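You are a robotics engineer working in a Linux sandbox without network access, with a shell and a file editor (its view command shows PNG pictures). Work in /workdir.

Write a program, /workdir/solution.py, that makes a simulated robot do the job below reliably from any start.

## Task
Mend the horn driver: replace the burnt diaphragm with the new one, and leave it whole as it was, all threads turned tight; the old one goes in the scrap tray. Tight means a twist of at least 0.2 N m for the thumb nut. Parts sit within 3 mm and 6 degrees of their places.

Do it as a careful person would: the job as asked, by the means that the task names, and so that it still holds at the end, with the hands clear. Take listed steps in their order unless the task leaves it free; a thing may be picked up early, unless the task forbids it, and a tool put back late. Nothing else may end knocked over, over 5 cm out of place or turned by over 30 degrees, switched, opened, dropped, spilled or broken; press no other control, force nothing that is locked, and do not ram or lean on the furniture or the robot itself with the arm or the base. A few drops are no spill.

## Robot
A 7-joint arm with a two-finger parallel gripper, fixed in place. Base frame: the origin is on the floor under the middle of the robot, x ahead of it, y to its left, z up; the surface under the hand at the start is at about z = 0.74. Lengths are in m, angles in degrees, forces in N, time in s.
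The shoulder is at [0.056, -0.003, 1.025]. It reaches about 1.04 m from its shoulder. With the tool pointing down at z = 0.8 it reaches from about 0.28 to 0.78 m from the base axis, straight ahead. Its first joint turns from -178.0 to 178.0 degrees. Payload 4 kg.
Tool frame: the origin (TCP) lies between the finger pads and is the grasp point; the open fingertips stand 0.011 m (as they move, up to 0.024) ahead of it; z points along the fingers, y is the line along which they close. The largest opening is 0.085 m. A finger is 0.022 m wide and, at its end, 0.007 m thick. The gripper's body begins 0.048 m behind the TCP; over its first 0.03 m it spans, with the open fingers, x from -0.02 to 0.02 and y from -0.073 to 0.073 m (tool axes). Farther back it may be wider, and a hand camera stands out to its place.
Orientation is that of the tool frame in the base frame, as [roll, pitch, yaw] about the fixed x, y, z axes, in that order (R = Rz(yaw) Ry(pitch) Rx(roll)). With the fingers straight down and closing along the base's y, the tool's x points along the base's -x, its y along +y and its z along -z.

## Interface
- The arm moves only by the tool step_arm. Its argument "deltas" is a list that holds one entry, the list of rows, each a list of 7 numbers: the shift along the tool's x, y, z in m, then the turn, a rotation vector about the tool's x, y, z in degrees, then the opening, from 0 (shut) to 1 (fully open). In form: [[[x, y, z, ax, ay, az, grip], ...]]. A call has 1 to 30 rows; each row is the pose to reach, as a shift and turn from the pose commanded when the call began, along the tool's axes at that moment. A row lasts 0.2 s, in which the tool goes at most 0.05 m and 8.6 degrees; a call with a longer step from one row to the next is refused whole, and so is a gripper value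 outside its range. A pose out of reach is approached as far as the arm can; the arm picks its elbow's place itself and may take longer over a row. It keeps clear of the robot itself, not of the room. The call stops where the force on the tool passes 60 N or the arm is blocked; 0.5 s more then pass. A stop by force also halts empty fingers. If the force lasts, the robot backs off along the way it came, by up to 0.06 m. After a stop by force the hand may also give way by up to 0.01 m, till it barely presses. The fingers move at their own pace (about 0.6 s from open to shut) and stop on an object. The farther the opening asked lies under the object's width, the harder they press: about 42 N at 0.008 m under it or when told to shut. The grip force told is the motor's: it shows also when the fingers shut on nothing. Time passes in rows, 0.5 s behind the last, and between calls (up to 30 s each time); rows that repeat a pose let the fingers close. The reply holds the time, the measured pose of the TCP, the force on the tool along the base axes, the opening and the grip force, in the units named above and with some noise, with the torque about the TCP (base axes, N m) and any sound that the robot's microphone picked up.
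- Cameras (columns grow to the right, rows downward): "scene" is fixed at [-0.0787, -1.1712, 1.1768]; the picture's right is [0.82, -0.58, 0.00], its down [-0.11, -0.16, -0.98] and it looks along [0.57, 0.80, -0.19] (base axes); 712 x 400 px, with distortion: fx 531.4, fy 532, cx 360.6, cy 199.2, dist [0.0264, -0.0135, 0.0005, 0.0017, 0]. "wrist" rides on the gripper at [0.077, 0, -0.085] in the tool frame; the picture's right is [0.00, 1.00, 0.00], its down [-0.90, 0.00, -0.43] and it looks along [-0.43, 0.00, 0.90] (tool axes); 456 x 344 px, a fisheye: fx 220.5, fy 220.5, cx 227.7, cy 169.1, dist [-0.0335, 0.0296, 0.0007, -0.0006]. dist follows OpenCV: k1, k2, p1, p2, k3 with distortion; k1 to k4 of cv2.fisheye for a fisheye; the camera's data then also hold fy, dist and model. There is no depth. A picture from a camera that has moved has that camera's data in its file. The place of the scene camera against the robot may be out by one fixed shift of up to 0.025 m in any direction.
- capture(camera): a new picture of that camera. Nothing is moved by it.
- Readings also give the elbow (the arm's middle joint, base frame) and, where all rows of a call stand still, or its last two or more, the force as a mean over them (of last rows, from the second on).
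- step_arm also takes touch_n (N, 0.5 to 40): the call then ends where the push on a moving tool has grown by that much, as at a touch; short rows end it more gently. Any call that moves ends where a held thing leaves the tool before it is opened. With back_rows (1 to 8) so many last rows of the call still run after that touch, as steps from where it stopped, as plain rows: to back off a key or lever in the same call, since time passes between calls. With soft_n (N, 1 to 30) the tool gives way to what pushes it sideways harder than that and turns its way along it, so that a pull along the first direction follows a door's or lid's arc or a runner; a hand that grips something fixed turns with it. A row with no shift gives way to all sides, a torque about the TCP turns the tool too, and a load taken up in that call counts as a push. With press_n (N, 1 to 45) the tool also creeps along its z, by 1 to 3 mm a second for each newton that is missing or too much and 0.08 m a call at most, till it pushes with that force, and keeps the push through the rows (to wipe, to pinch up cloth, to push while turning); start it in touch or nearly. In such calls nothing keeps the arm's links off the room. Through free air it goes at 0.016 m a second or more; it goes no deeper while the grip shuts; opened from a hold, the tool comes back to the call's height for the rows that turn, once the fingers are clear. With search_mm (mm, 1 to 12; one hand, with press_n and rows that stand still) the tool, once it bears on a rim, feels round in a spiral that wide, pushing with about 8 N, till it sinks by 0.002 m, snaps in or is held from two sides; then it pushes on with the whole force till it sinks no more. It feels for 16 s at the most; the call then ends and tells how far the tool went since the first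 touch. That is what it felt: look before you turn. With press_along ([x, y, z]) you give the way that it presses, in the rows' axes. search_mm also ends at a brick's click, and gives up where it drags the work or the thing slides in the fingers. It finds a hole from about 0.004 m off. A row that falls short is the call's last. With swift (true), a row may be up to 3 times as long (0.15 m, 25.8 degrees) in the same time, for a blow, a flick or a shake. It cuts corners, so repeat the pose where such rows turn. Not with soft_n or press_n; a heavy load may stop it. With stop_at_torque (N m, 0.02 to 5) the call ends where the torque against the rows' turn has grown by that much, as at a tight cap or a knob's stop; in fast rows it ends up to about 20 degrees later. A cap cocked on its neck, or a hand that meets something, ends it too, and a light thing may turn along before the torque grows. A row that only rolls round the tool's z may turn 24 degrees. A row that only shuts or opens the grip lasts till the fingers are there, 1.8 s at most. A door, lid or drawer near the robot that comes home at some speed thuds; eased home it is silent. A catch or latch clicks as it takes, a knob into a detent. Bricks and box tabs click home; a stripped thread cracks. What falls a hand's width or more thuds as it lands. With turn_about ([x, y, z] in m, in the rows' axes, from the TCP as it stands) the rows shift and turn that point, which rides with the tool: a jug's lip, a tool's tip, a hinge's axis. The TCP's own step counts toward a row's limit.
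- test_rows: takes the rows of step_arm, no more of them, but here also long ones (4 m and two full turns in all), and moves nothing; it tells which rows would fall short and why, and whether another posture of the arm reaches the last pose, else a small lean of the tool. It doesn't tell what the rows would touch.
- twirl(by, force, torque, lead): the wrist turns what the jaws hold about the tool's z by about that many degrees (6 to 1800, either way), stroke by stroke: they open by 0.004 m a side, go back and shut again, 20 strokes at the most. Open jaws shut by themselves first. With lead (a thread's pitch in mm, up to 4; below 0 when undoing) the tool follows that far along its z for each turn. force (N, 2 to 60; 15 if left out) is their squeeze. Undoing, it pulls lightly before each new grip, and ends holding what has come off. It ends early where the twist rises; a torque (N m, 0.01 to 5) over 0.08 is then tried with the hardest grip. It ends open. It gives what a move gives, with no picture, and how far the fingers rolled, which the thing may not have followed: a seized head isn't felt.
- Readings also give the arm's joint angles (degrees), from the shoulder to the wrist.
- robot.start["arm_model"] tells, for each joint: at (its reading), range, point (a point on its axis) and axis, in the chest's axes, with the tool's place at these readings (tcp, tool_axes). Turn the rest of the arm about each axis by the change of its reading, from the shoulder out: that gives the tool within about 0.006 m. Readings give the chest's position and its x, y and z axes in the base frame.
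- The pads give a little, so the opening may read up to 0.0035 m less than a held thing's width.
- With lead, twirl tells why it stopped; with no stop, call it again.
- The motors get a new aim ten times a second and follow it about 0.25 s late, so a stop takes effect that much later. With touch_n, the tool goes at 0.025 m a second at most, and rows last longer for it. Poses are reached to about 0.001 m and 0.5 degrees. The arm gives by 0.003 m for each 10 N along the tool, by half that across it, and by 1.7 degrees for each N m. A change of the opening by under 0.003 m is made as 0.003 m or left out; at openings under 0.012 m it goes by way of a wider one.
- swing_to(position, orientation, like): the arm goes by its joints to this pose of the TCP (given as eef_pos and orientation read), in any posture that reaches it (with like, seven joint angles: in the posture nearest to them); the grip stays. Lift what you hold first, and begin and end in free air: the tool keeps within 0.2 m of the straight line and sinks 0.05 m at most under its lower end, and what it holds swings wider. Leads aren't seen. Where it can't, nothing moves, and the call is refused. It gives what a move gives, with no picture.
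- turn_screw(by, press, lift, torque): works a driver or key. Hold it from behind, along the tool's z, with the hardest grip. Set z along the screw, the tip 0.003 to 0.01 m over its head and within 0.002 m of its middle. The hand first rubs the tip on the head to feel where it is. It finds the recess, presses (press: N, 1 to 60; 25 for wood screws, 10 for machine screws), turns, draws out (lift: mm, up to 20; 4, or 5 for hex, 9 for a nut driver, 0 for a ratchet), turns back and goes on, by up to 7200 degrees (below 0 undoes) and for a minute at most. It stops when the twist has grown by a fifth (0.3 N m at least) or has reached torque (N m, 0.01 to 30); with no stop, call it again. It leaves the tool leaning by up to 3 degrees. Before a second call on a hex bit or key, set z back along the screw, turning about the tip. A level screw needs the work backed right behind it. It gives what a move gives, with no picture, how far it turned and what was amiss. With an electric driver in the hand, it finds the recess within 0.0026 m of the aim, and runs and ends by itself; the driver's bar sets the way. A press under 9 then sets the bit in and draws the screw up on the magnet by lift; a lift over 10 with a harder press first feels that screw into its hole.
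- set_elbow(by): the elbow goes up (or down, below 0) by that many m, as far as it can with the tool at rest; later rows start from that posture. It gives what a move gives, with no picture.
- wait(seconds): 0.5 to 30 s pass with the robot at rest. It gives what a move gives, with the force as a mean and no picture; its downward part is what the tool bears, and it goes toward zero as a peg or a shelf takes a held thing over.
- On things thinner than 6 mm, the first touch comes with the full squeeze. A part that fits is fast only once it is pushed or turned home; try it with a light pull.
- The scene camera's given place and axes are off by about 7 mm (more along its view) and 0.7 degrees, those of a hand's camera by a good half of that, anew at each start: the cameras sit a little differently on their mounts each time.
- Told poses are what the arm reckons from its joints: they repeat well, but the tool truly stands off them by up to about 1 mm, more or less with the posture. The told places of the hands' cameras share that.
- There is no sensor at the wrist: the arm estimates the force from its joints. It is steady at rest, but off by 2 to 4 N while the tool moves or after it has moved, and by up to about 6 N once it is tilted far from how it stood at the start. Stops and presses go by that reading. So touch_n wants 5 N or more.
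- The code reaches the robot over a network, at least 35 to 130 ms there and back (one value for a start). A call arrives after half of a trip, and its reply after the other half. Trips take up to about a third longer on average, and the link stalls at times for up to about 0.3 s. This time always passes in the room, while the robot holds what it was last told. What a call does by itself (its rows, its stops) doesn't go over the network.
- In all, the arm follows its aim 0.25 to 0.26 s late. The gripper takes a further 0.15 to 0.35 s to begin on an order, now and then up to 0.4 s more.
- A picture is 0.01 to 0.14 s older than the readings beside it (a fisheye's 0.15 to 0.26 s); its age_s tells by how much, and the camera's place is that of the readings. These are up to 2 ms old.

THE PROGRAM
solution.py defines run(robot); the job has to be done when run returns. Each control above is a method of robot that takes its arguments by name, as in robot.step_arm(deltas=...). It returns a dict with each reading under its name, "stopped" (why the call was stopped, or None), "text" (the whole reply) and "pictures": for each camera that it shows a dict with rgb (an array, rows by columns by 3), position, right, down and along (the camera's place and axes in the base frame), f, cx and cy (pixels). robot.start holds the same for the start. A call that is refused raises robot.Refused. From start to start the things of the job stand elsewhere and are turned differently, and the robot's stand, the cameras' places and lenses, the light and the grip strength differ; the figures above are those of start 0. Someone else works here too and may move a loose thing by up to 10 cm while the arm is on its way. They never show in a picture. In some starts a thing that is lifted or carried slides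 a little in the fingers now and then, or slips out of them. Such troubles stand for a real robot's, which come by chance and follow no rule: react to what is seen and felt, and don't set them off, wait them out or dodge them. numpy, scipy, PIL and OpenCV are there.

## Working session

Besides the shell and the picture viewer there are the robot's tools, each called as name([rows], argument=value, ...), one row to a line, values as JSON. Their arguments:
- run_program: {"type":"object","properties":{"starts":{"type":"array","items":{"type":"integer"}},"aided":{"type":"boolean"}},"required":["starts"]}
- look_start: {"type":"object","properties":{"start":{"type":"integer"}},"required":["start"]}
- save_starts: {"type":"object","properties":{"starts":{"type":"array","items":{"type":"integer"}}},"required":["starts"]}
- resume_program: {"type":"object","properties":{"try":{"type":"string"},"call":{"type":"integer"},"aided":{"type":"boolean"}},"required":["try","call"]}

Start 0 reads:
time_s: 0.0
eef_pos: [0.3066, -0.3131, 1.0801]
orientation: [-179.9, 0.0, -180.0]
wrist_force: [0.0, 0.0, 0.0]
torque: [0.0, 0.0, 0.0]
opening: 0.0851
gripper_force: 0.1
joint angles: [-51.2, 12.0, 0.9, 86.6, -0.1, 81.4, -127.9]
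elbow: [0.1101, -0.0709, 1.4359]
chest position: [-0.0, 0.0001, 1.0249]
chest axes: [[1.0, -0.0004, 0.0], [0.0004, 1.0, 0.0], [0.0, 0.0, 1.0]]
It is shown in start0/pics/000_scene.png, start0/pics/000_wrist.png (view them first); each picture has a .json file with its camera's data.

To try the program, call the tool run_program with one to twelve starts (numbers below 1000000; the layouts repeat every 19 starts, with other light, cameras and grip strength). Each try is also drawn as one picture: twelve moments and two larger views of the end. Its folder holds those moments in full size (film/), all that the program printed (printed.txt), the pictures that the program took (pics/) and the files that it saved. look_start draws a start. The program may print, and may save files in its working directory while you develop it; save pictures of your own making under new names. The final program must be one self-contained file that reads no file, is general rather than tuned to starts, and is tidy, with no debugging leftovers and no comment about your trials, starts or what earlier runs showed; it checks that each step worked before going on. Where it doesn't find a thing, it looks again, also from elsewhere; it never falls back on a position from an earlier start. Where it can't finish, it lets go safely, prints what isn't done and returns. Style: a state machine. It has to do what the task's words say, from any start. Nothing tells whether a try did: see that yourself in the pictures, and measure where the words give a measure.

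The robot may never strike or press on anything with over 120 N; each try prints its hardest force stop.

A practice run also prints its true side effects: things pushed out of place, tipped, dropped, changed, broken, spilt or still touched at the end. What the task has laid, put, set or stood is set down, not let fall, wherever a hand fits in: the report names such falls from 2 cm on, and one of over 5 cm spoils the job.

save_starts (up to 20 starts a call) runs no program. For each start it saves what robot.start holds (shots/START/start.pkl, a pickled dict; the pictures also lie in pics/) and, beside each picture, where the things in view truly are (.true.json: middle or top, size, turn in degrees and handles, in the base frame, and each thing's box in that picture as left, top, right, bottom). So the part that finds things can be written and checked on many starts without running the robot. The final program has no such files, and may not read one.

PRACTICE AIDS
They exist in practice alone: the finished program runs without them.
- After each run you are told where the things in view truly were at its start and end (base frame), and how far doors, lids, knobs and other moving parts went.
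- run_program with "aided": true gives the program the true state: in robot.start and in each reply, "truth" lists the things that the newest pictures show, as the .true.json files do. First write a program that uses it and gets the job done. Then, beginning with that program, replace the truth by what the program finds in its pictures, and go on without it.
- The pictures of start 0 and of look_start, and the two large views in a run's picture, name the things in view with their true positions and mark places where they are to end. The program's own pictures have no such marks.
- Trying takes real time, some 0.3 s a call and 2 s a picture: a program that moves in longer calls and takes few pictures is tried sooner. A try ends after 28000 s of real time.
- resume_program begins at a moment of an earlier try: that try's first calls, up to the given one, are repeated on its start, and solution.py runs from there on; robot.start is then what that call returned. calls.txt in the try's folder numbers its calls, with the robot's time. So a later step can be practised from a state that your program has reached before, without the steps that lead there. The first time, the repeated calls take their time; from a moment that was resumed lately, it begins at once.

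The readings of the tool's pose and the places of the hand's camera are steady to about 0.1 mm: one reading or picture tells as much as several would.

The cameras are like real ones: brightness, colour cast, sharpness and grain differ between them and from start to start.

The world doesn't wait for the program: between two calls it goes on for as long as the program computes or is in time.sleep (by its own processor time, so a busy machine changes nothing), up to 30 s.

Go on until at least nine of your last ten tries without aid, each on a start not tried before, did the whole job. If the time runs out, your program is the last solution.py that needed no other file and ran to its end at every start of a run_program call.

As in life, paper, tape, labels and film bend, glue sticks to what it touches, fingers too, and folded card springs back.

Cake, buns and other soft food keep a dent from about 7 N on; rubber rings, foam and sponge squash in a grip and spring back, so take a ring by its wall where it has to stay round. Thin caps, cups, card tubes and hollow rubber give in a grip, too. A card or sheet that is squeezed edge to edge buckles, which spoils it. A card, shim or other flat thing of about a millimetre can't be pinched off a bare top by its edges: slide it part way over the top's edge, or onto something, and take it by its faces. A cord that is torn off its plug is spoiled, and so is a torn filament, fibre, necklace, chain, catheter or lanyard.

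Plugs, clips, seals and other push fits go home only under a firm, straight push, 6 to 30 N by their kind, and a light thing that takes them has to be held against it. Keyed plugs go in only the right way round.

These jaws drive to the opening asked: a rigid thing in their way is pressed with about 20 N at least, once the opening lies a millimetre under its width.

```bash
cd /workdir; ls -laR . | head -50; for f in start0/pics/*.json; do echo $f; cat $f; echo; done; nproc; free -g; python3 -c "import numpy, scipy, cv2, PIL; print(numpy.__version__, scipy.__version__, cv2.__version__, PIL.__version__)"; python3 --version; pip list 2>/dev/null
```

```text
.:
total 16
drwxr-xr-x  4 agent agent 4096 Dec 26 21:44 .
drwxr-xr-x 22 root  root  4096 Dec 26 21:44 ..
drwxr-xr-x  2 agent agent 4096 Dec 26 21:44 pics
drwxr-xr-x  3 agent agent 4096 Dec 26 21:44 start0

./pics:
total 8
drwxr-xr-x 2 agent agent 4096 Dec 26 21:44 .
drwxr-xr-x 4 agent agent 4096 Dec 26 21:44 ..

./start0:
total 12
drwxr-xr-x 3 agent agent 4096 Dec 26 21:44 .
drwxr-xr-x 4 agent agent 4096 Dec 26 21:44 ..
drwxr-xr-x 2 agent agent 4096 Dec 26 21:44 pics

./start0/pics:
total 628
drwxr-xr-x 2 agent agent   4096 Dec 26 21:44 .
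drwxr-xr-x 3 agent agent   4096 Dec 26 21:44 ..
-rw-r--r-- 1 agent agent    278 Jan  1  1970 000_scene.json
-rw-r--r-- 1 agent agent 395322 Jan  1  1970 000_scene.png
-rw-r--r-- 1 agent agent    273 Jan  1  1970 000_wrist.json
-rw-r--r-- 1 agent agent 228497 Jan  1  1970 000_wrist.png
start0/pics/000_scene.json
{"position": [-0.0787, -1.1712, 1.1768], "right": [0.8151, -0.5793, 0.0], "down": [-0.1108, -0.1559, -0.9815], "along": [0.5686, 0.8001, -0.1912], "f": 531.4, "cx": 360.6, "cy": 199.2, "fy": 532.0, "dist": [0.0264, -0.0135, 0.0005, 0.0017, 0], "model": "radial", "age_s": 0.086}
start0/pics/000_wrist.json
{"position": [0.2296, -0.3131, 1.1658], "right": [0.0012, 1.0, -0.0014], "down": [0.902, -0.0005, 0.4316], "along": [0.4316, -0.0018, -0.902], "f": 220.5, "cx": 227.7, "cy": 169.1, "fy": 220.5, "dist": [-0.0335, 0.0296, 0.0007, -0.0006], "model": "fisheye", "age_s": 0.181}
2
               total        used        free      shared  buff/cache   available
Mem:               3           0           3           0           0           3
Swap:              0           0           0
2.3.5 1.16.1 4.12.0 12.3.0
Python 3.13.15
```

View /workdir/start0/pics/000_scene.png

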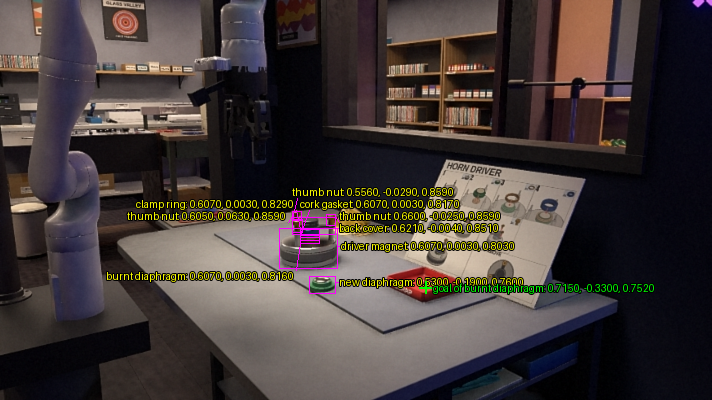

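View /workdir/start0/pics/000_wrist.png

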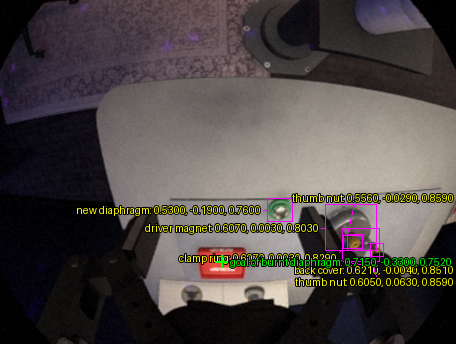

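save_starts(starts=[0,1,2,3,4,5,6,7,8,9,10,11,12,13,14,15,16,17,18])

```text
shots/0: start.pkl, pics/000_scene.true.json, pics/000_wrist.true.json
shots/1: start.pkl, pics/000_scene.true.json, pics/000_wrist.true.json
shots/2: start.pkl, pics/000_scene.true.json, pics/000_wrist.true.json
shots/3: start.pkl, pics/000_scene.true.json, pics/000_wrist.true.json
shots/4: start.pkl, pics/000_scene.true.json, pics/000_wrist.true.json
shots/5: start.pkl, pics/000_scene.true.json, pics/000_wrist.true.json
shots/6: start.pkl, pics/000_scene.true.json, pics/000_wrist.true.json
shots/7: start.pkl, pics/000_scene.true.json, pics/000_wrist.true.json
shots/8: start.pkl, pics/000_scene.true.json, pics/000_wrist.true.json
shots/9: start.pkl, pics/000_scene.true.json, pics/000_wrist.true.json
shots/10: start.pkl, pics/000_scene.true.json, pics/000_wrist.true.json
shots/11: start.pkl, pics/000_scene.true.json, pics/000_wrist.true.json
shots/12: start.pkl, pics/000_scene.true.json, pics/000_wrist.true.json
shots/13: start.pkl, pics/000_scene.true.json, pics/000_wrist.true.json
shots/14: start.pkl, pics/000_scene.true.json, pics/000_wrist.true.json
shots/15: start.pkl, pics/000_scene.true.json, pics/000_wrist.true.json
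shots/16: start.pkl, pics/000_scene.true.json, pics/000_wrist.true.json
shots/17: start.pkl, pics/000_scene.true.json, pics/000_wrist.true.json
shots/18: start.pkl, pics/000_scene.true.json, pics/000_wrist.true.json
```

```bash
cd /workdir; ls shots/0 shots/0/pics; cat shots/0/pics/000_scene.true.json; echo; cat shots/0/pics/000_wrist.true.json; python3 -c "
import pickle
d=pickle.load(open('shots/0/start.pkl','rb'))
for k,v in d.items():
    if k=='pictures':
        for c,p in v.items(): print(c,{a:(b if a!='rgb' else b.shape) for a,b in p.items()})
    else: print(k,':',v)
"
```

```text
shots/0:
pics
start.pkl

shots/0/pics:
000_scene.json
000_scene.png
000_scene.true.json
000_wrist.json
000_wrist.png
000_wrist.true.json
{"time_s": 0.0, "things": [{"name": "driver magnet", "centre": [0.607, 0.003, 0.803], "size": [0.152, 0.152, 0.111], "yaw": -118.0, "tilt": 0, "foot_top_z": [0.748, 0.859], "box": [279, 228, 337, 268]}, {"name": "new diaphragm", "centre": [0.53, -0.19, 0.76], "size": [0.058, 0.057, 0.025], "yaw": -107.0, "tilt": 0, "foot_top_z": [0.748, 0.773], "box": [309, 276, 335, 293]}, {"name": "cork gasket", "centre": [0.607, 0.003, 0.817], "size": [0.058, 0.057, 0.008], "yaw": -118.0, "tilt": 0, "foot_top_z": [0.813, 0.821], "box": [300, 235, 319, 240]}, {"name": "clamp ring", "centre": [0.607, 0.003, 0.829], "size": [0.058, 0.057, 0.017], "yaw": -118.0, "tilt": 0, "foot_top_z": [0.821, 0.838], "box": [300, 229, 319, 237]}, {"name": "back cover", "centre": [0.621, -0.004, 0.851], "size": [0.127, 0.114, 0.024], "yaw": -118.0, "tilt": 0, "foot_top_z": [0.839, 0.863], "box": [292, 217, 335, 234]}, {"name": "thumb nut", "centre": [0.66, -0.025, 0.859], "size": [0.026, 0.025, 0.028], "yaw": -118.0, "tilt": 0, "foot_top_z": [0.845, 0.873], "box": [326, 214, 335, 225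]}, {"name": "thumb nut", "centre": [0.605, 0.063, 0.859], "size": [0.026, 0.025, 0.028], "yaw": -118.0, "tilt": 0, "foot_top_z": [0.845, 0.873], "box": [292, 211, 301, 220]}, {"name": "thumb nut", "centre": [0.556, -0.029, 0.859], "size": [0.026, 0.025, 0.028], "yaw": -118.0, "tilt": 0, "foot_top_z": [0.845, 0.873], "box": [292, 219, 302, 232]}, {"name": "burnt diaphragm", "centre": [0.607, 0.003, 0.816], "size": [0.058, 0.057, 0.025], "yaw": -118.0, "tilt": 0, "foot_top_z": [0.804, 0.829], "box": [300, 237, 319, 243]}, {"name": "scrap tray", "top": [0.715, -0.33, 0.752], "size": [0.122, 0.112], "yaw": -90.0}]}
{"time_s": 0.0, "things": [{"name": "driver magnet", "centre": [0.607, 0.003, 0.803], "size": [0.152, 0.152, 0.111], "yaw": -118.0, "tilt": 0, "foot_top_z": [0.748, 0.859], "box": [325, 204, 376, 250]}, {"name": "new diaphragm", "centre": [0.53, -0.19, 0.76], "size": [0.058, 0.057, 0.025], "yaw": -107.0, "tilt": 0, "foot_top_z": [0.748, 0.773], "box": [267, 198, 292, 221]}, {"name": "cork gasket", "centre": [0.607, 0.003, 0.817], "size": [0.058, 0.057, 0.008], "yaw": -118.0, "tilt": 0, "foot_top_z": [0.813, 0.821]}, {"name": "clamp ring", "centre": [0.607, 0.003, 0.829], "size": [0.058, 0.057, 0.017], "yaw": -118.0, "tilt": 0, "foot_top_z": [0.821, 0.838], "box": [343, 235, 362, 248]}, {"name": "back cover", "centre": [0.621, -0.004, 0.851], "size": [0.127, 0.114, 0.024], "yaw": -118.0, "tilt": 0, "foot_top_z": [0.839, 0.863], "box": [342, 228, 379, 261]}, {"name": "thumb nut", "centre": [0.66, -0.025, 0.859], "size": [0.026, 0.025, 0.028], "yaw": -118.0, "tilt": 0, "foot_top_z": [0.845, 0.873]}, {"name": "thumb nut", "centre": [0.605, 0.063, 0.859], "size": [0.026, 0.025, 0.028], "yaw": -118.0, "tilt": 0, "foot_top_z": [0.845, 0.873], "box": [370, 243, 383, 256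]}, {"name": "thumb nut", "centre": [0.556, -0.029, 0.859], "size": [0.026, 0.025, 0.028], "yaw": -118.0, "tilt": 0, "foot_top_z": [0.845, 0.873], "box": [347, 234, 362, 250]}, {"name": "burnt diaphragm", "centre": [0.607, 0.003, 0.816], "size": [0.058, 0.057, 0.025], "yaw": -118.0, "tilt": 0, "foot_top_z": [0.804, 0.829]}, {"name": "scrap tray", "top": [0.715, -0.33, 0.752], "size": [0.122, 0.112], "yaw": -90.0}]}stopped : None
text : time_s: 0.0
eef_pos: [0.3066, -0.3131, 1.0801]
orientation: [-179.9, 0.0, -180.0]
wrist_force: [0.0, 0.0, 0.0]
torque: [0.0, 0.0, 0.0]
opening: 0.0851
gripper_force: 0.1
joint angles: [-51.2, 12.0, 0.9, 86.6, -0.1, 81.4, -127.9]
elbow: [0.1101, -0.0709, 1.4359]
chest position: [-0.0, 0.0001, 1.0249]
chest axes: [[1.0, -0.0004, 0.0], [0.0004, 1.0, 0.0], [0.0, 0.0, 1.0]]
time_s : 0.0
eef_pos : [0.3066, -0.3131, 1.0801]
orientation : [-179.9, 0.0, -180.0]
wrist_force : [0.0, 0.0, 0.0]
torque : [0.0, 0.0, 0.0]
opening : 0.0851
gripper_force : 0.1
joint angles : [-51.2, 12.0, 0.9, 86.6, -0.1, 81.4, -127.9]
elbow : [0.1101, -0.0709, 1.4359]
chest position : [-0.0, 0.0001, 1.0249]
chest axes : [[1.0, -0.0004, 0.0], [0.0004, 1.0, 0.0], [0.0, 0.0, 1.0]]
scene {'position': array([-0.0787, -1.1712,  1.1768]), 'right': array([ 0.8151, -0.5793,  0.    ]), 'down': array([-0.1108, -0.1559, -0.9815]), 'along': array([ 0.5686,  0.8001, -0.1912]), 'f': 531.4, 'cx': 360.6, 'cy': 199.2, 'fy': 532.0, 'dist': array([ 0.0264, -0.0135,  0.0005,  0.0017,  0.    ]), 'model': 'radial', 'age_s': 0.086, 'rgb': (400, 712, 3)}
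wrist {'position': array([ 0.2296, -0.3131,  1.1658]), 'right': array([ 0.0012,  1.    , -0.0014]), 'down': array([ 9.020e-01, -5.000e-04,  4.316e-01]), 'along': array([ 0.4316, -0.0018, -0.902 ]), 'f': 220.5, 'cx': 227.7, 'cy': 169.1, 'fy': 220.5, 'dist': array([-0.0335,  0.0296,  0.0007, -0.0006]), 'model': 'fisheye', 'age_s': 0.181, 'rgb': (344, 456, 3)}
arm_model : {'at': [-51.25, 11.95, 0.86, 86.59, -0.13, 81.4, -127.88], 'range': [[-175.0, 175.0], [-126.0, 126.0], [-175.0, 175.0], [2.0, 145.0], [-175.0, 175.0], [-117.0, 117.0], [-175.0, 175.0]], 'point': [[0.06, 0.0, -0.1284], [0.0558, -0.0034, 0.0], [0.0781, -0.0413, 0.2058], [0.1104, -0.0714, 0.4116], [0.242, -0.2302, 0.3806], [0.3065, -0.3127, 0.3649], [0.3066, -0.3128, 0.1974]], 'axis': [[0.0, 0.0, 1.0], [0.7799, 0.626, 0.0], [-0.1296, 0.1615, -0.9783], [0.7889, 0.6145, -0.0031], [-0.6073, 0.7805, 0.1485], [0.7891, 0.6142, -0.0008], [0.0001, 0.0013, 1.0]], 'slides': [False, False, False, False, False, False, False], 'tcp': [0.3066, -0.313, 0.0554], 'tool_axes': [[-1.0, -0.0003, 0.0001], [-0.0003, 1.0, -0.0013], [-0.0001, -0.0013, -1.0]]}
```

```bash
cd /workdir; python3 -c "
import json,pickle
for s in range(19):
    t=json.load(open(f'shots/{s}/pics/000_scene.true.json'))['things']
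    d=pickle.load(open(f'shots/{s}/start.pkl','rb'))
    print('START',s,d['eef_pos'],d['orientation'],d['chest position'],d['joint angles'], 'cam',d['pictures']['scene']['position'], d['pictures']['wrist']['f'], d['pictures']['wrist']['rgb'].shape)
    for x in t: print('   ',x['name'],x.get('centre',x.get('top')),x['size'],x['yaw'],x.get('foot_top_z'))
"
python3 -c "
from PIL import Image
import pickle
W=Image.new('RGB',(712*3,400*4))
for i,s in enumerate(range(12)):
    d=pickle.load(open(f'shots/{s}/start.pkl','rb'))
    W.paste(Image.fromarray(d['pictures']['scene']['rgb']),((i%3)*712,(i//3)*400))
W.save('/tmp/m_scene.png')
W=Image.new('RGB',(456*4,344*5))
for i,s in enumerate(range(19)):
    d=pickle.load(open(f'shots/{s}/start.pkl','rb'))
    W.paste(Image.fromarray(d['pictures']['wrist']['rgb']),((i%4)*456,(i//4)*344))
W.save('/tmp/m_wrist.png')
"
```

```text
START 0 [0.3066, -0.3131, 1.0801] [-179.9, 0.0, -180.0] [-0.0, 0.0001, 1.0249] [-51.2, 12.0, 0.9, 86.6, -0.1, 81.4, -127.9] cam [-0.0787 -1.1712  1.1768] 220.5 (344, 456, 3)
    driver magnet [0.607, 0.003, 0.803] [0.152, 0.152, 0.111] -118.0 [0.748, 0.859]
    new diaphragm [0.53, -0.19, 0.76] [0.058, 0.057, 0.025] -107.0 [0.748, 0.773]
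    cork gasket [0.607, 0.003, 0.817] [0.058, 0.057, 0.008] -118.0 [0.813, 0.821]
    clamp ring [0.607, 0.003, 0.829] [0.058, 0.057, 0.017] -118.0 [0.821, 0.838]
    back cover [0.621, -0.004, 0.851] [0.127, 0.114, 0.024] -118.0 [0.839, 0.863]
    thumb nut [0.66, -0.025, 0.859] [0.026, 0.025, 0.028] -118.0 [0.845, 0.873]
    thumb nut [0.605, 0.063, 0.859] [0.026, 0.025, 0.028] -118.0 [0.845, 0.873]
    thumb nut [0.556, -0.029, 0.859] [0.026, 0.025, 0.028] -118.0 [0.845, 0.873]
    burnt diaphragm [0.607, 0.003, 0.816] [0.058, 0.057, 0.025] -118.0 [0.804, 0.829]
    scrap tray [0.715, -0.33, 0.752] [0.122, 0.112] -90.0 None
START 1 [0.4258, -0.1739, 1.1359] [180.0, 0.0, 180.0] [-0.0002, 0.0001, 1.0248] [-3.7, 12.9, 29.2, 76.6, -6.2, 92.1, -147.9] cam [ 0.2125 -0.9545  1.1074] 220.5 (344, 456, 3)
    driver magnet [0.575, -0.025, 0.803] [0.152, 0.152, 0.111] -105.0 [0.748, 0.859]
    new diaphragm [0.54, -0.18, 0.76] [0.058, 0.057, 0.025] -90.0 [0.748, 0.773]
    cork gasket [0.575, -0.025, 0.817] [0.058, 0.057, 0.008] -105.0 [0.813, 0.821]
    clamp ring [0.575, -0.025, 0.829] [0.058, 0.057, 0.017] -105.0 [0.821, 0.838]
    back cover [0.589, -0.029, 0.851] [0.127, 0.114, 0.024] -105.0 [0.839, 0.863]
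    thumb nut [0.633, -0.04, 0.859] [0.026, 0.025, 0.028] -105.0 [0.845, 0.873]
    thumb nut [0.559, 0.033, 0.859] [0.026, 0.025, 0.028] -105.0 [0.845, 0.873]
    thumb nut [0.532, -0.067, 0.859] [0.026, 0.025, 0.028] -105.0 [0.845, 0.873]
    burnt diaphragm [0.575, -0.025, 0.816] [0.058, 0.057, 0.025] -105.0 [0.804, 0.829]
    scrap tray [0.665, -0.33, 0.752] [0.122, 0.112] -90.0 None
START 2 [0.3597, 0.2867, 1.1512] [-180.0, 0.0, 179.9] [0.0001, 0.0001, 1.0249] [43.0, 14.0, -0.8, 71.0, 0.2, 95.0, 136.1] cam [ 0.0812 -0.6846  1.0931] 220.5 (344, 456, 3)
    driver magnet [0.621, 0.158, 0.803] [0.152, 0.152, 0.111] -129.0 [0.748, 0.859]
    new diaphragm [0.559, -0.053, 0.76] [0.058, 0.057, 0.025] 69.0 [0.748, 0.773]
    cork gasket [0.621, 0.158, 0.817] [0.058, 0.057, 0.008] -129.0 [0.813, 0.821]
    clamp ring [0.621, 0.158, 0.829] [0.058, 0.057, 0.017] -129.0 [0.821, 0.838]
    back cover [0.633, 0.149, 0.851] [0.127, 0.114, 0.024] -129.0 [0.839, 0.863]
    thumb nut [0.668, 0.121, 0.859] [0.026, 0.025, 0.028] -129.0 [0.845, 0.873]
    thumb nut [0.63, 0.218, 0.859] [0.026, 0.025, 0.028] -129.0 [0.845, 0.873]
    thumb nut [0.565, 0.136, 0.859] [0.026, 0.025, 0.028] -129.0 [0.845, 0.873]
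    burnt diaphragm [0.621, 0.158, 0.816] [0.058, 0.057, 0.025] -129.0 [0.804, 0.829]
    scrap tray [0.697, -0.202, 0.752] [0.122, 0.112] -90.0 None
START 3 [0.376, -0.0167, 1.1241] [179.9, 0.0, 179.7] [0.0, 0.0, 1.0247] [108.6, -34.8, 66.4, 93.3, 32.1, 100.3, 139.5] cam [ 0.2455 -1.2174  1.131 ] 220.5 (344, 456, 3)
    driver magnet [0.671, 0.122, 0.803] [0.152, 0.152, 0.111] -99.0 [0.748, 0.859]
    new diaphragm [0.561, -0.117, 0.76] [0.058, 0.057, 0.025] -130.0 [0.748, 0.773]
    cork gasket [0.671, 0.122, 0.817] [0.058, 0.057, 0.008] -99.0 [0.813, 0.821]
    clamp ring [0.671, 0.122, 0.829] [0.058, 0.057, 0.017] -99.0 [0.821, 0.838]
    back cover [0.686, 0.12, 0.851] [0.127, 0.114, 0.024] -99.0 [0.839, 0.863]
    thumb nut [0.73, 0.112, 0.859] [0.026, 0.025, 0.028] -99.0 [0.845, 0.873]
    thumb nut [0.65, 0.178, 0.859] [0.026, 0.025, 0.028] -99.0 [0.845, 0.873]
    thumb nut [0.633, 0.075, 0.859] [0.026, 0.025, 0.028] -99.0 [0.845, 0.873]
    burnt diaphragm [0.671, 0.122, 0.816] [0.058, 0.057, 0.025] -99.0 [0.804, 0.829]
    scrap tray [0.665, -0.28, 0.752] [0.122, 0.112] -90.0 None
START 4 [0.4171, 0.1931, 1.1095] [179.8, 0.0, 179.8] [0.0001, -0.0, 1.0247] [10.9, 14.1, -23.1, 79.7, 5.3, 87.2, 146.2] cam [ 0.0663 -1.5583  1.3909] 220.5 (344, 456, 3)
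    driver magnet [0.666, 0.19, 0.803] [0.152, 0.152, 0.111] -145.0 [0.748, 0.859]
    new diaphragm [0.559, -0.099, 0.76] [0.058, 0.057, 0.025] 132.0 [0.748, 0.773]
    cork gasket [0.666, 0.19, 0.817] [0.058, 0.057, 0.008] -145.0 [0.813, 0.821]
    clamp ring [0.666, 0.19, 0.829] [0.058, 0.057, 0.017] -145.0 [0.821, 0.838]
    back cover [0.675, 0.177, 0.851] [0.127, 0.114, 0.024] -145.0 [0.839, 0.863]
    thumb nut [0.701, 0.141, 0.859] [0.026, 0.025, 0.028] -145.0 [0.845, 0.873]
    thumb nut [0.691, 0.244, 0.859] [0.026, 0.025, 0.028] -145.0 [0.845, 0.873]
    thumb nut [0.606, 0.184, 0.859] [0.026, 0.025, 0.028] -145.0 [0.845, 0.873]
    burnt diaphragm [0.666, 0.19, 0.816] [0.058, 0.057, 0.025] -145.0 [0.804, 0.829]
    scrap tray [0.752, -0.27, 0.752] [0.122, 0.112] -90.0 None
START 5 [0.4503, -0.0919, 1.1056] [180.0, 0.0, 180.0] [-0.0, 0.0002, 1.0248] [12.0, 12.7, 33.2, 82.7, -6.9, 86.7, -159.1] cam [ 0.0885 -0.7405  1.1672] 220.5 (344, 456, 3)
    driver magnet [0.646, 0.035, 0.803] [0.152, 0.152, 0.111] -61.0 [0.748, 0.859]
    new diaphragm [0.462, -0.146, 0.76] [0.058, 0.057, 0.025] 156.0 [0.748, 0.773]
    cork gasket [0.646, 0.035, 0.817] [0.058, 0.057, 0.008] -61.0 [0.813, 0.821]
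    clamp ring [0.646, 0.035, 0.829] [0.058, 0.057, 0.017] -61.0 [0.821, 0.838]
    back cover [0.659, 0.042, 0.851] [0.127, 0.114, 0.024] -61.0 [0.839, 0.863]
    thumb nut [0.698, 0.064, 0.859] [0.026, 0.025, 0.028] -61.0 [0.845, 0.873]
    thumb nut [0.594, 0.066, 0.859] [0.026, 0.025, 0.028] -61.0 [0.845, 0.873]
    thumb nut [0.644, -0.025, 0.859] [0.026, 0.025, 0.028] -61.0 [0.845, 0.873]
    burnt diaphragm [0.646, 0.035, 0.816] [0.058, 0.057, 0.025] -61.0 [0.804, 0.829]
    scrap tray [0.665, -0.28, 0.752] [0.122, 0.112] -90.0 None
    grey bench mat [0.615, 0.04, 0.744] [0.88, 0.32, 0.008] -90.0 [0.74, 0.748]
START 6 [0.4197, -0.1887, 1.1175] [180.0, 0.1, -180.0] [0.0001, -0.0, 1.0247] [-6.1, 13.0, 28.7, 79.7, -6.2, 88.8, -145.6] cam [ 0.2232 -1.1668  1.4059] 220.5 (344, 456, 3)
    driver magnet [0.635, 0.072, 0.803] [0.152, 0.152, 0.111] -105.0 [0.748, 0.859]
    new diaphragm [0.448, -0.112, 0.759] [0.058, 0.057, 0.025] -132.0 [0.737, 0.781]
    cork gasket [0.635, 0.072, 0.817] [0.058, 0.057, 0.008] -105.0 [0.813, 0.821]
    clamp ring [0.635, 0.072, 0.829] [0.058, 0.057, 0.017] -105.0 [0.821, 0.838]
    back cover [0.65, 0.068, 0.851] [0.127, 0.114, 0.024] -105.0 [0.839, 0.863]
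    thumb nut [0.693, 0.056, 0.859] [0.026, 0.025, 0.028] -105.0 [0.845, 0.873]
    thumb nut [0.62, 0.13, 0.859] [0.026, 0.025, 0.028] -105.0 [0.845, 0.873]
    thumb nut [0.593, 0.029, 0.859] [0.026, 0.025, 0.028] -105.0 [0.845, 0.873]
    burnt diaphragm [0.635, 0.072, 0.816] [0.058, 0.057, 0.025] -105.0 [0.804, 0.829]
    scrap tray [0.665, -0.28, 0.752] [0.122, 0.112] -90.0 None
    scrap tray [0.665, -0.28, 0.76] [0.13, 0.12, 0.025] -90.0 [0.748, 0.773]
START 7 [0.415, 0.1982, 1.064] [179.9, -0.2, 179.6] [-0.0001, 0.0, 1.0249] [-1.9, 18.2, -42.4, 86.4, 12.2, 80.2, 138.4] cam [0.3267 0.0388 1.8039] 220.5 (344, 456, 3)
    driver magnet [0.572, 0.149, 0.803] [0.152, 0.152, 0.111] -101.0 [0.748, 0.859]
    new diaphragm [0.503, -0.121, 0.76] [0.058, 0.057, 0.025] 43.0 [0.748, 0.773]
    cork gasket [0.572, 0.149, 0.817] [0.058, 0.057, 0.008] -101.0 [0.813, 0.821]
    clamp ring [0.572, 0.149, 0.829] [0.058, 0.057, 0.017] -101.0 [0.821, 0.838]
    back cover [0.587, 0.146, 0.851] [0.127, 0.114, 0.024] -101.0 [0.839, 0.863]
    thumb nut [0.631, 0.138, 0.859] [0.026, 0.025, 0.028] -101.0 [0.845, 0.873]
    thumb nut [0.553, 0.206, 0.859] [0.026, 0.025, 0.028] -101.0 [0.845, 0.873]
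    thumb nut [0.533, 0.104, 0.859] [0.026, 0.025, 0.028] -101.0 [0.845, 0.873]
    burnt diaphragm [0.572, 0.149, 0.816] [0.058, 0.057, 0.025] -101.0 [0.804, 0.829]
    scrap tray [0.707, -0.253, 0.752] [0.122, 0.112] -88.0 None
    grey bench mat [0.648, 0.066, 0.744] [0.88, 0.32, 0.008] -88.0 [0.74, 0.748]
START 8 [0.4223, -0.1814, 1.0869] [180.0, 0.0, 180.0] [-0.0001, -0.0, 1.0247] [1.4, 13.9, 37.0, 85.2, -8.4, 83.6, -144.2] cam [ 0.2919 -0.8349  1.0858] 220.5 (344, 456, 3)
    driver magnet [0.5, 0.239, 0.803] [0.152, 0.152, 0.111] -49.0 [0.748, 0.859]
    new diaphragm [0.461, -0.006, 0.76] [0.058, 0.057, 0.025] -10.0 [0.748, 0.773]
    cork gasket [0.5, 0.239, 0.817] [0.058, 0.057, 0.008] -49.0 [0.813, 0.821]
    clamp ring [0.5, 0.239, 0.829] [0.058, 0.057, 0.017] -49.0 [0.821, 0.838]
    back cover [0.511, 0.249, 0.851] [0.127, 0.114, 0.024] -49.0 [0.839, 0.863]
    thumb nut [0.545, 0.278, 0.859] [0.026, 0.025, 0.028] -49.0 [0.845, 0.873]
    thumb nut [0.443, 0.259, 0.859] [0.026, 0.025, 0.028] -49.0 [0.845, 0.873]
    thumb nut [0.511, 0.18, 0.859] [0.026, 0.025, 0.028] -49.0 [0.845, 0.873]
    burnt diaphragm [0.5, 0.239, 0.816] [0.058, 0.057, 0.025] -49.0 [0.804, 0.829]
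    scrap tray [0.651, -0.171, 0.752] [0.122, 0.112] -87.0 None
    scrap tray [0.651, -0.171, 0.76] [0.13, 0.12, 0.025] -87.0 [0.748, 0.773]
START 9 [0.3784, 0.2613, 1.1233] [180.0, 0.0, 180.0] [-0.0001, -0.0002, 1.0247] [37.4, 13.5, -2.5, 76.8, 0.6, 89.8, 140.2] cam [ 0.2866 -0.7966  1.1491] 220.5 (344, 456, 3)
    driver magnet [0.624, 0.123, 0.803] [0.152, 0.152, 0.111] -113.0 [0.748, 0.859]
    new diaphragm [0.533, -0.045, 0.76] [0.058, 0.057, 0.025] 135.0 [0.748, 0.773]
    cork gasket [0.624, 0.123, 0.817] [0.058, 0.057, 0.008] -113.0 [0.813, 0.821]
    clamp ring [0.624, 0.123, 0.829] [0.058, 0.057, 0.017] -113.0 [0.821, 0.838]
    back cover [0.638, 0.117, 0.851] [0.127, 0.114, 0.024] -113.0 [0.839, 0.863]
    thumb nut [0.679, 0.099, 0.859] [0.026, 0.025, 0.028] -113.0 [0.845, 0.873]
    thumb nut [0.617, 0.182, 0.859] [0.026, 0.025, 0.028] -113.0 [0.845, 0.873]
    thumb nut [0.576, 0.087, 0.859] [0.026, 0.025, 0.028] -113.0 [0.845, 0.873]
    burnt diaphragm [0.624, 0.123, 0.816] [0.058, 0.057, 0.025] -113.0 [0.804, 0.829]
    scrap tray [0.655, -0.225, 0.752] [0.122, 0.112] -87.0 None
START 10 [0.4524, -0.0817, 1.0514] [-180.0, 0.0, -180.0] [-0.0001, 0.0, 1.0248] [42.7, 33.8, 91.1, 92.2, -33.8, 88.8, -130.5] cam [ 0.2903 -1.1527  1.2904] 220.5 (344, 456, 3)
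    driver magnet [0.581, 0.256, 0.803] [0.152, 0.152, 0.111] -135.0 [0.748, 0.859]
    new diaphragm [0.454, -0.025, 0.76] [0.058, 0.057, 0.025] 42.0 [0.748, 0.773]
    cork gasket [0.581, 0.256, 0.817] [0.058, 0.057, 0.008] -135.0 [0.813, 0.821]
    clamp ring [0.581, 0.256, 0.829] [0.058, 0.057, 0.017] -135.0 [0.821, 0.838]
    back cover [0.591, 0.245, 0.851] [0.127, 0.114, 0.024] -135.0 [0.839, 0.863]
    thumb nut [0.623, 0.213, 0.859] [0.026, 0.025, 0.028] -135.0 [0.845, 0.873]
    thumb nut [0.596, 0.314, 0.859] [0.026, 0.025, 0.028] -135.0 [0.845, 0.873]
    thumb nut [0.523, 0.24, 0.859] [0.026, 0.025, 0.028] -135.0 [0.845, 0.873]
    burnt diaphragm [0.581, 0.256, 0.816] [0.058, 0.057, 0.025] -135.0 [0.804, 0.829]
    scrap tray [0.641, -0.165, 0.752] [0.122, 0.112] -89.0 None
    scrap tray [0.641, -0.165, 0.76] [0.13, 0.12, 0.025] -89.0 [0.748, 0.773]
    grey bench mat [0.585, 0.154, 0.744] [0.88, 0.32, 0.008] -89.0 [0.74, 0.748]
START 11 [0.3477, 0.2561, 1.1109] [-180.0, 0.0, 179.9] [-0.0, -0.0001, 1.0247] [33.2, 10.2, -10.2, 83.4, 1.8, 86.5, 136.5] cam [ 0.1536 -1.1676  1.3139] 220.5 (344, 456, 3)
    driver magnet [0.621, 0.098, 0.803] [0.152, 0.152, 0.111] -52.0 [0.748, 0.859]
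    new diaphragm [0.565, -0.138, 0.76] [0.058, 0.057, 0.025] -153.0 [0.748, 0.773]
    cork gasket [0.621, 0.098, 0.817] [0.058, 0.057, 0.008] -52.0 [0.813, 0.821]
    clamp ring [0.621, 0.098, 0.829] [0.058, 0.057, 0.017] -52.0 [0.821, 0.838]
    back cover [0.633, 0.108, 0.851] [0.127, 0.114, 0.024] -52.0 [0.839, 0.863]
    thumb nut [0.668, 0.135, 0.859] [0.026, 0.025, 0.028] -52.0 [0.845, 0.873]
    thumb nut [0.565, 0.121, 0.859] [0.026, 0.025, 0.028] -52.0 [0.845, 0.873]
    thumb nut [0.63, 0.039, 0.859] [0.026, 0.025, 0.028] -52.0 [0.845, 0.873]
    burnt diaphragm [0.621, 0.098, 0.816] [0.058, 0.057, 0.025] -52.0 [0.804, 0.829]
    scrap tray [0.665, -0.28, 0.752] [0.122, 0.112] -90.0 None
START 12 [0.4527, 0.0811, 1.0715] [-180.0, 0.0, -180.0] [0.0, 0.0002, 1.0248] [-30.3, 22.1, -60.6, 86.1, 19.2, 83.0, 149.2] cam [ 0.3048 -1.2226  1.5296] 220.5 (344, 456, 3)
    driver magnet [0.63, 0.027, 0.803] [0.152, 0.152, 0.111] -133.0 [0.748, 0.859]
    new diaphragm [0.496, -0.245, 0.76] [0.058, 0.057, 0.025] 38.0 [0.748, 0.773]
    cork gasket [0.63, 0.027, 0.817] [0.058, 0.057, 0.008] -133.0 [0.813, 0.821]
    clamp ring [0.63, 0.027, 0.829] [0.058, 0.057, 0.017] -133.0 [0.821, 0.838]
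    back cover [0.641, 0.016, 0.851] [0.127, 0.114, 0.024] -133.0 [0.839, 0.863]
    thumb nut [0.673, -0.014, 0.859] [0.026, 0.025, 0.028] -133.0 [0.845, 0.873]
    thumb nut [0.643, 0.085, 0.859] [0.026, 0.025, 0.028] -133.0 [0.845, 0.873]
    thumb nut [0.572, 0.009, 0.859] [0.026, 0.025, 0.028] -133.0 [0.845, 0.873]
    burnt diaphragm [0.63, 0.027, 0.816] [0.058, 0.057, 0.025] -133.0 [0.804, 0.829]
    scrap tray [0.665, -0.38, 0.752] [0.122, 0.112] -90.0 None
    grey bench mat [0.615, -0.06, 0.744] [0.88, 0.32, 0.008] -90.0 [0.74, 0.748]
START 13 [0.2231, 0.3571, 1.0828] [-180.0, 0.0, -180.0] [0.0001, 0.0, 1.0247] [63.9, 11.2, -1.7, 87.1, 0.3, 81.6, 114.4] cam [ 0.224  -0.1367  1.7963] 220.5 (344, 456, 3)
    driver magnet [0.576, 0.196, 0.803] [0.152, 0.152, 0.111] -44.0 [0.748, 0.859]
    new diaphragm [0.557, -0.043, 0.76] [0.058, 0.057, 0.025] -38.0 [0.748, 0.773]
    cork gasket [0.576, 0.196, 0.817] [0.058, 0.057, 0.008] -44.0 [0.813, 0.821]
    clamp ring [0.576, 0.196, 0.829] [0.058, 0.057, 0.017] -44.0 [0.821, 0.838]
    back cover [0.587, 0.207, 0.851] [0.127, 0.114, 0.024] -44.0 [0.839, 0.863]
    thumb nut [0.618, 0.239, 0.859] [0.026, 0.025, 0.028] -44.0 [0.845, 0.873]
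    thumb nut [0.518, 0.211, 0.859] [0.026, 0.025, 0.028] -44.0 [0.845, 0.873]
    thumb nut [0.593, 0.138, 0.859] [0.026, 0.025, 0.028] -44.0 [0.845, 0.873]
    burnt diaphragm [0.576, 0.196, 0.816] [0.058, 0.057, 0.025] -44.0 [0.804, 0.829]
    scrap tray [0.665, -0.18, 0.752] [0.122, 0.112] -90.0 None
START 14 [0.3712, -0.2539, 1.1471] [-179.9, 0.1, -179.9] [-0.0001, -0.0, 1.0248] [-24.0, 12.0, 20.5, 74.9, -4.2, 93.7, -136.1] cam [ 0.3497 -0.3428  1.7313] 220.5 (344, 456, 3)
    driver magnet [0.713, 0.003, 0.803] [0.152, 0.152, 0.111] -110.0 [0.748, 0.859]
    new diaphragm [0.573, -0.154, 0.76] [0.058, 0.057, 0.025] 131.0 [0.748, 0.773]
    cork gasket [0.713, 0.003, 0.817] [0.058, 0.057, 0.008] -110.0 [0.813, 0.821]
    clamp ring [0.713, 0.003, 0.829] [0.058, 0.057, 0.017] -110.0 [0.821, 0.838]
    back cover [0.727, -0.002, 0.851] [0.127, 0.114, 0.024] -110.0 [0.839, 0.863]
    thumb nut [0.769, -0.017, 0.859] [0.026, 0.025, 0.028] -110.0 [0.845, 0.873]
    thumb nut [0.702, 0.062, 0.859] [0.026, 0.025, 0.028] -110.0 [0.845, 0.873]
    thumb nut [0.667, -0.035, 0.859] [0.026, 0.025, 0.028] -110.0 [0.845, 0.873]
    burnt diaphragm [0.713, 0.003, 0.816] [0.058, 0.057, 0.025] -110.0 [0.804, 0.829]
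    scrap tray [0.687, -0.343, 0.752] [0.122, 0.112] -90.0 None
START 15 [0.4184, -0.1915, 1.1359] [-180.0, 0.0, -180.0] [-0.0001, 0.0002, 1.0245] [-7.1, 13.0, 28.5, 76.3, -6.2, 92.2, -145.3] cam [ 0.3235 -0.9291  1.1768] 220.5 (344, 456, 3)
    driver magnet [0.61, 0.115, 0.803] [0.152, 0.152, 0.111] -96.0 [0.748, 0.859]
    new diaphragm [0.466, -0.18, 0.76] [0.058, 0.057, 0.025] 68.0 [0.748, 0.773]
    cork gasket [0.61, 0.115, 0.817] [0.058, 0.057, 0.008] -96.0 [0.813, 0.821]
    clamp ring [0.61, 0.115, 0.829] [0.058, 0.057, 0.017] -96.0 [0.821, 0.838]
    back cover [0.625, 0.114, 0.851] [0.127, 0.114, 0.024] -96.0 [0.839, 0.863]
    thumb nut [0.67, 0.109, 0.859] [0.026, 0.025, 0.028] -96.0 [0.845, 0.873]
    thumb nut [0.586, 0.17, 0.859] [0.026, 0.025, 0.028] -96.0 [0.845, 0.873]
    thumb nut [0.575, 0.066, 0.859] [0.026, 0.025, 0.028] -96.0 [0.845, 0.873]
    burnt diaphragm [0.61, 0.115, 0.816] [0.058, 0.057, 0.025] -96.0 [0.804, 0.829]
    scrap tray [0.661, -0.316, 0.752] [0.122, 0.112] -90.0 None
START 16 [0.5235, 0.1447, 1.0913] [180.0, 0.0, 180.0] [-0.0, -0.0001, 1.0247] [-7.6, 30.3, -46.1, 66.3, 21.3, 91.5, 146.3] cam [ 0.4478 -0.9584  1.1047] 220.5 (344, 456, 3)
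    driver magnet [0.643, 0.09, 0.803] [0.152, 0.152, 0.111] -68.0 [0.748, 0.859]
    new diaphragm [0.448, -0.095, 0.759] [0.058, 0.057, 0.025] -132.0 [0.737, 0.781]
    cork gasket [0.643, 0.09, 0.817] [0.058, 0.057, 0.008] -68.0 [0.813, 0.821]
    clamp ring [0.643, 0.09, 0.829] [0.058, 0.057, 0.017] -68.0 [0.821, 0.838]
    back cover [0.657, 0.096, 0.851] [0.127, 0.114, 0.024] -68.0 [0.839, 0.863]
    thumb nut [0.699, 0.112, 0.859] [0.026, 0.025, 0.028] -68.0 [0.845, 0.873]
    thumb nut [0.596, 0.127, 0.859] [0.026, 0.025, 0.028] -68.0 [0.845, 0.873]
    thumb nut [0.635, 0.031, 0.859] [0.026, 0.025, 0.028] -68.0 [0.845, 0.873]
    burnt diaphragm [0.643, 0.09, 0.816] [0.058, 0.057, 0.025] -68.0 [0.804, 0.829]
    scrap tray [0.665, -0.28, 0.752] [0.122, 0.112] -90.0 None
    grey bench mat [0.615, 0.04, 0.744] [0.88, 0.32, 0.008] -90.0 [0.74, 0.748]
START 17 [0.4556, -0.0405, 1.0679] [-179.8, 0.0, -179.8] [-0.0001, 0.0001, 1.0248] [-136.2, -36.5, -87.2, 87.1, -36.4, 93.9, -133.1] cam [ 0.1658 -0.6879  1.5133] 220.5 (344, 456, 3)
    driver magnet [0.59, 0.052, 0.803] [0.152, 0.152, 0.111] -92.0 [0.748, 0.859]
    new diaphragm [0.5, -0.143, 0.759] [0.058, 0.057, 0.025] 80.0 [0.739, 0.78]
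    cork gasket [0.59, 0.052, 0.817] [0.058, 0.057, 0.008] -92.0 [0.813, 0.821]
    clamp ring [0.59, 0.052, 0.829] [0.058, 0.057, 0.017] -92.0 [0.821, 0.838]
    back cover [0.606, 0.051, 0.851] [0.127, 0.114, 0.024] -92.0 [0.839, 0.863]
    thumb nut [0.65, 0.05, 0.859] [0.026, 0.025, 0.028] -92.0 [0.845, 0.873]
    thumb nut [0.562, 0.105, 0.859] [0.026, 0.025, 0.028] -92.0 [0.845, 0.873]
    thumb nut [0.559, 0.001, 0.859] [0.026, 0.025, 0.028] -92.0 [0.845, 0.873]
    burnt diaphragm [0.59, 0.052, 0.816] [0.058, 0.057, 0.025] -92.0 [0.804, 0.829]
    scrap tray [0.715, -0.33, 0.752] [0.122, 0.112] -90.0 None
    grey bench mat [0.665, -0.01, 0.744] [0.88, 0.32, 0.008] -90.0 [0.74, 0.748]
START 18 [0.3759, 0.0207, 1.1506] [180.0, 0.0, 179.8] [-0.0001, -0.0, 1.0248] [111.1, -28.0, 69.7, 88.6, 26.7, 100.6, 141.4] cam [-0.0469 -0.6768  1.0958] 220.5 (344, 456, 3)
    driver magnet [0.622, 0.147, 0.803] [0.152, 0.152, 0.111] -129.0 [0.748, 0.859]
    new diaphragm [0.474, -0.125, 0.76] [0.058, 0.057, 0.025] 120.0 [0.748, 0.773]
    cork gasket [0.622, 0.147, 0.817] [0.058, 0.057, 0.008] -129.0 [0.813, 0.821]
    clamp ring [0.622, 0.147, 0.829] [0.058, 0.057, 0.017] -129.0 [0.821, 0.838]
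    back cover [0.634, 0.138, 0.851] [0.127, 0.114, 0.024] -129.0 [0.839, 0.863]
    thumb nut [0.669, 0.11, 0.859] [0.026, 0.025, 0.028] -129.0 [0.845, 0.873]
    thumb nut [0.632, 0.207, 0.859] [0.026, 0.025, 0.028] -129.0 [0.845, 0.873]
    thumb nut [0.566, 0.126, 0.859] [0.026, 0.025, 0.028] -129.0 [0.845, 0.873]
    burnt diaphragm [0.622, 0.147, 0.816] [0.058, 0.057, 0.025] -129.0 [0.804, 0.829]
    scrap tray [0.653, -0.255, 0.752] [0.122, 0.112] -89.0 None
```

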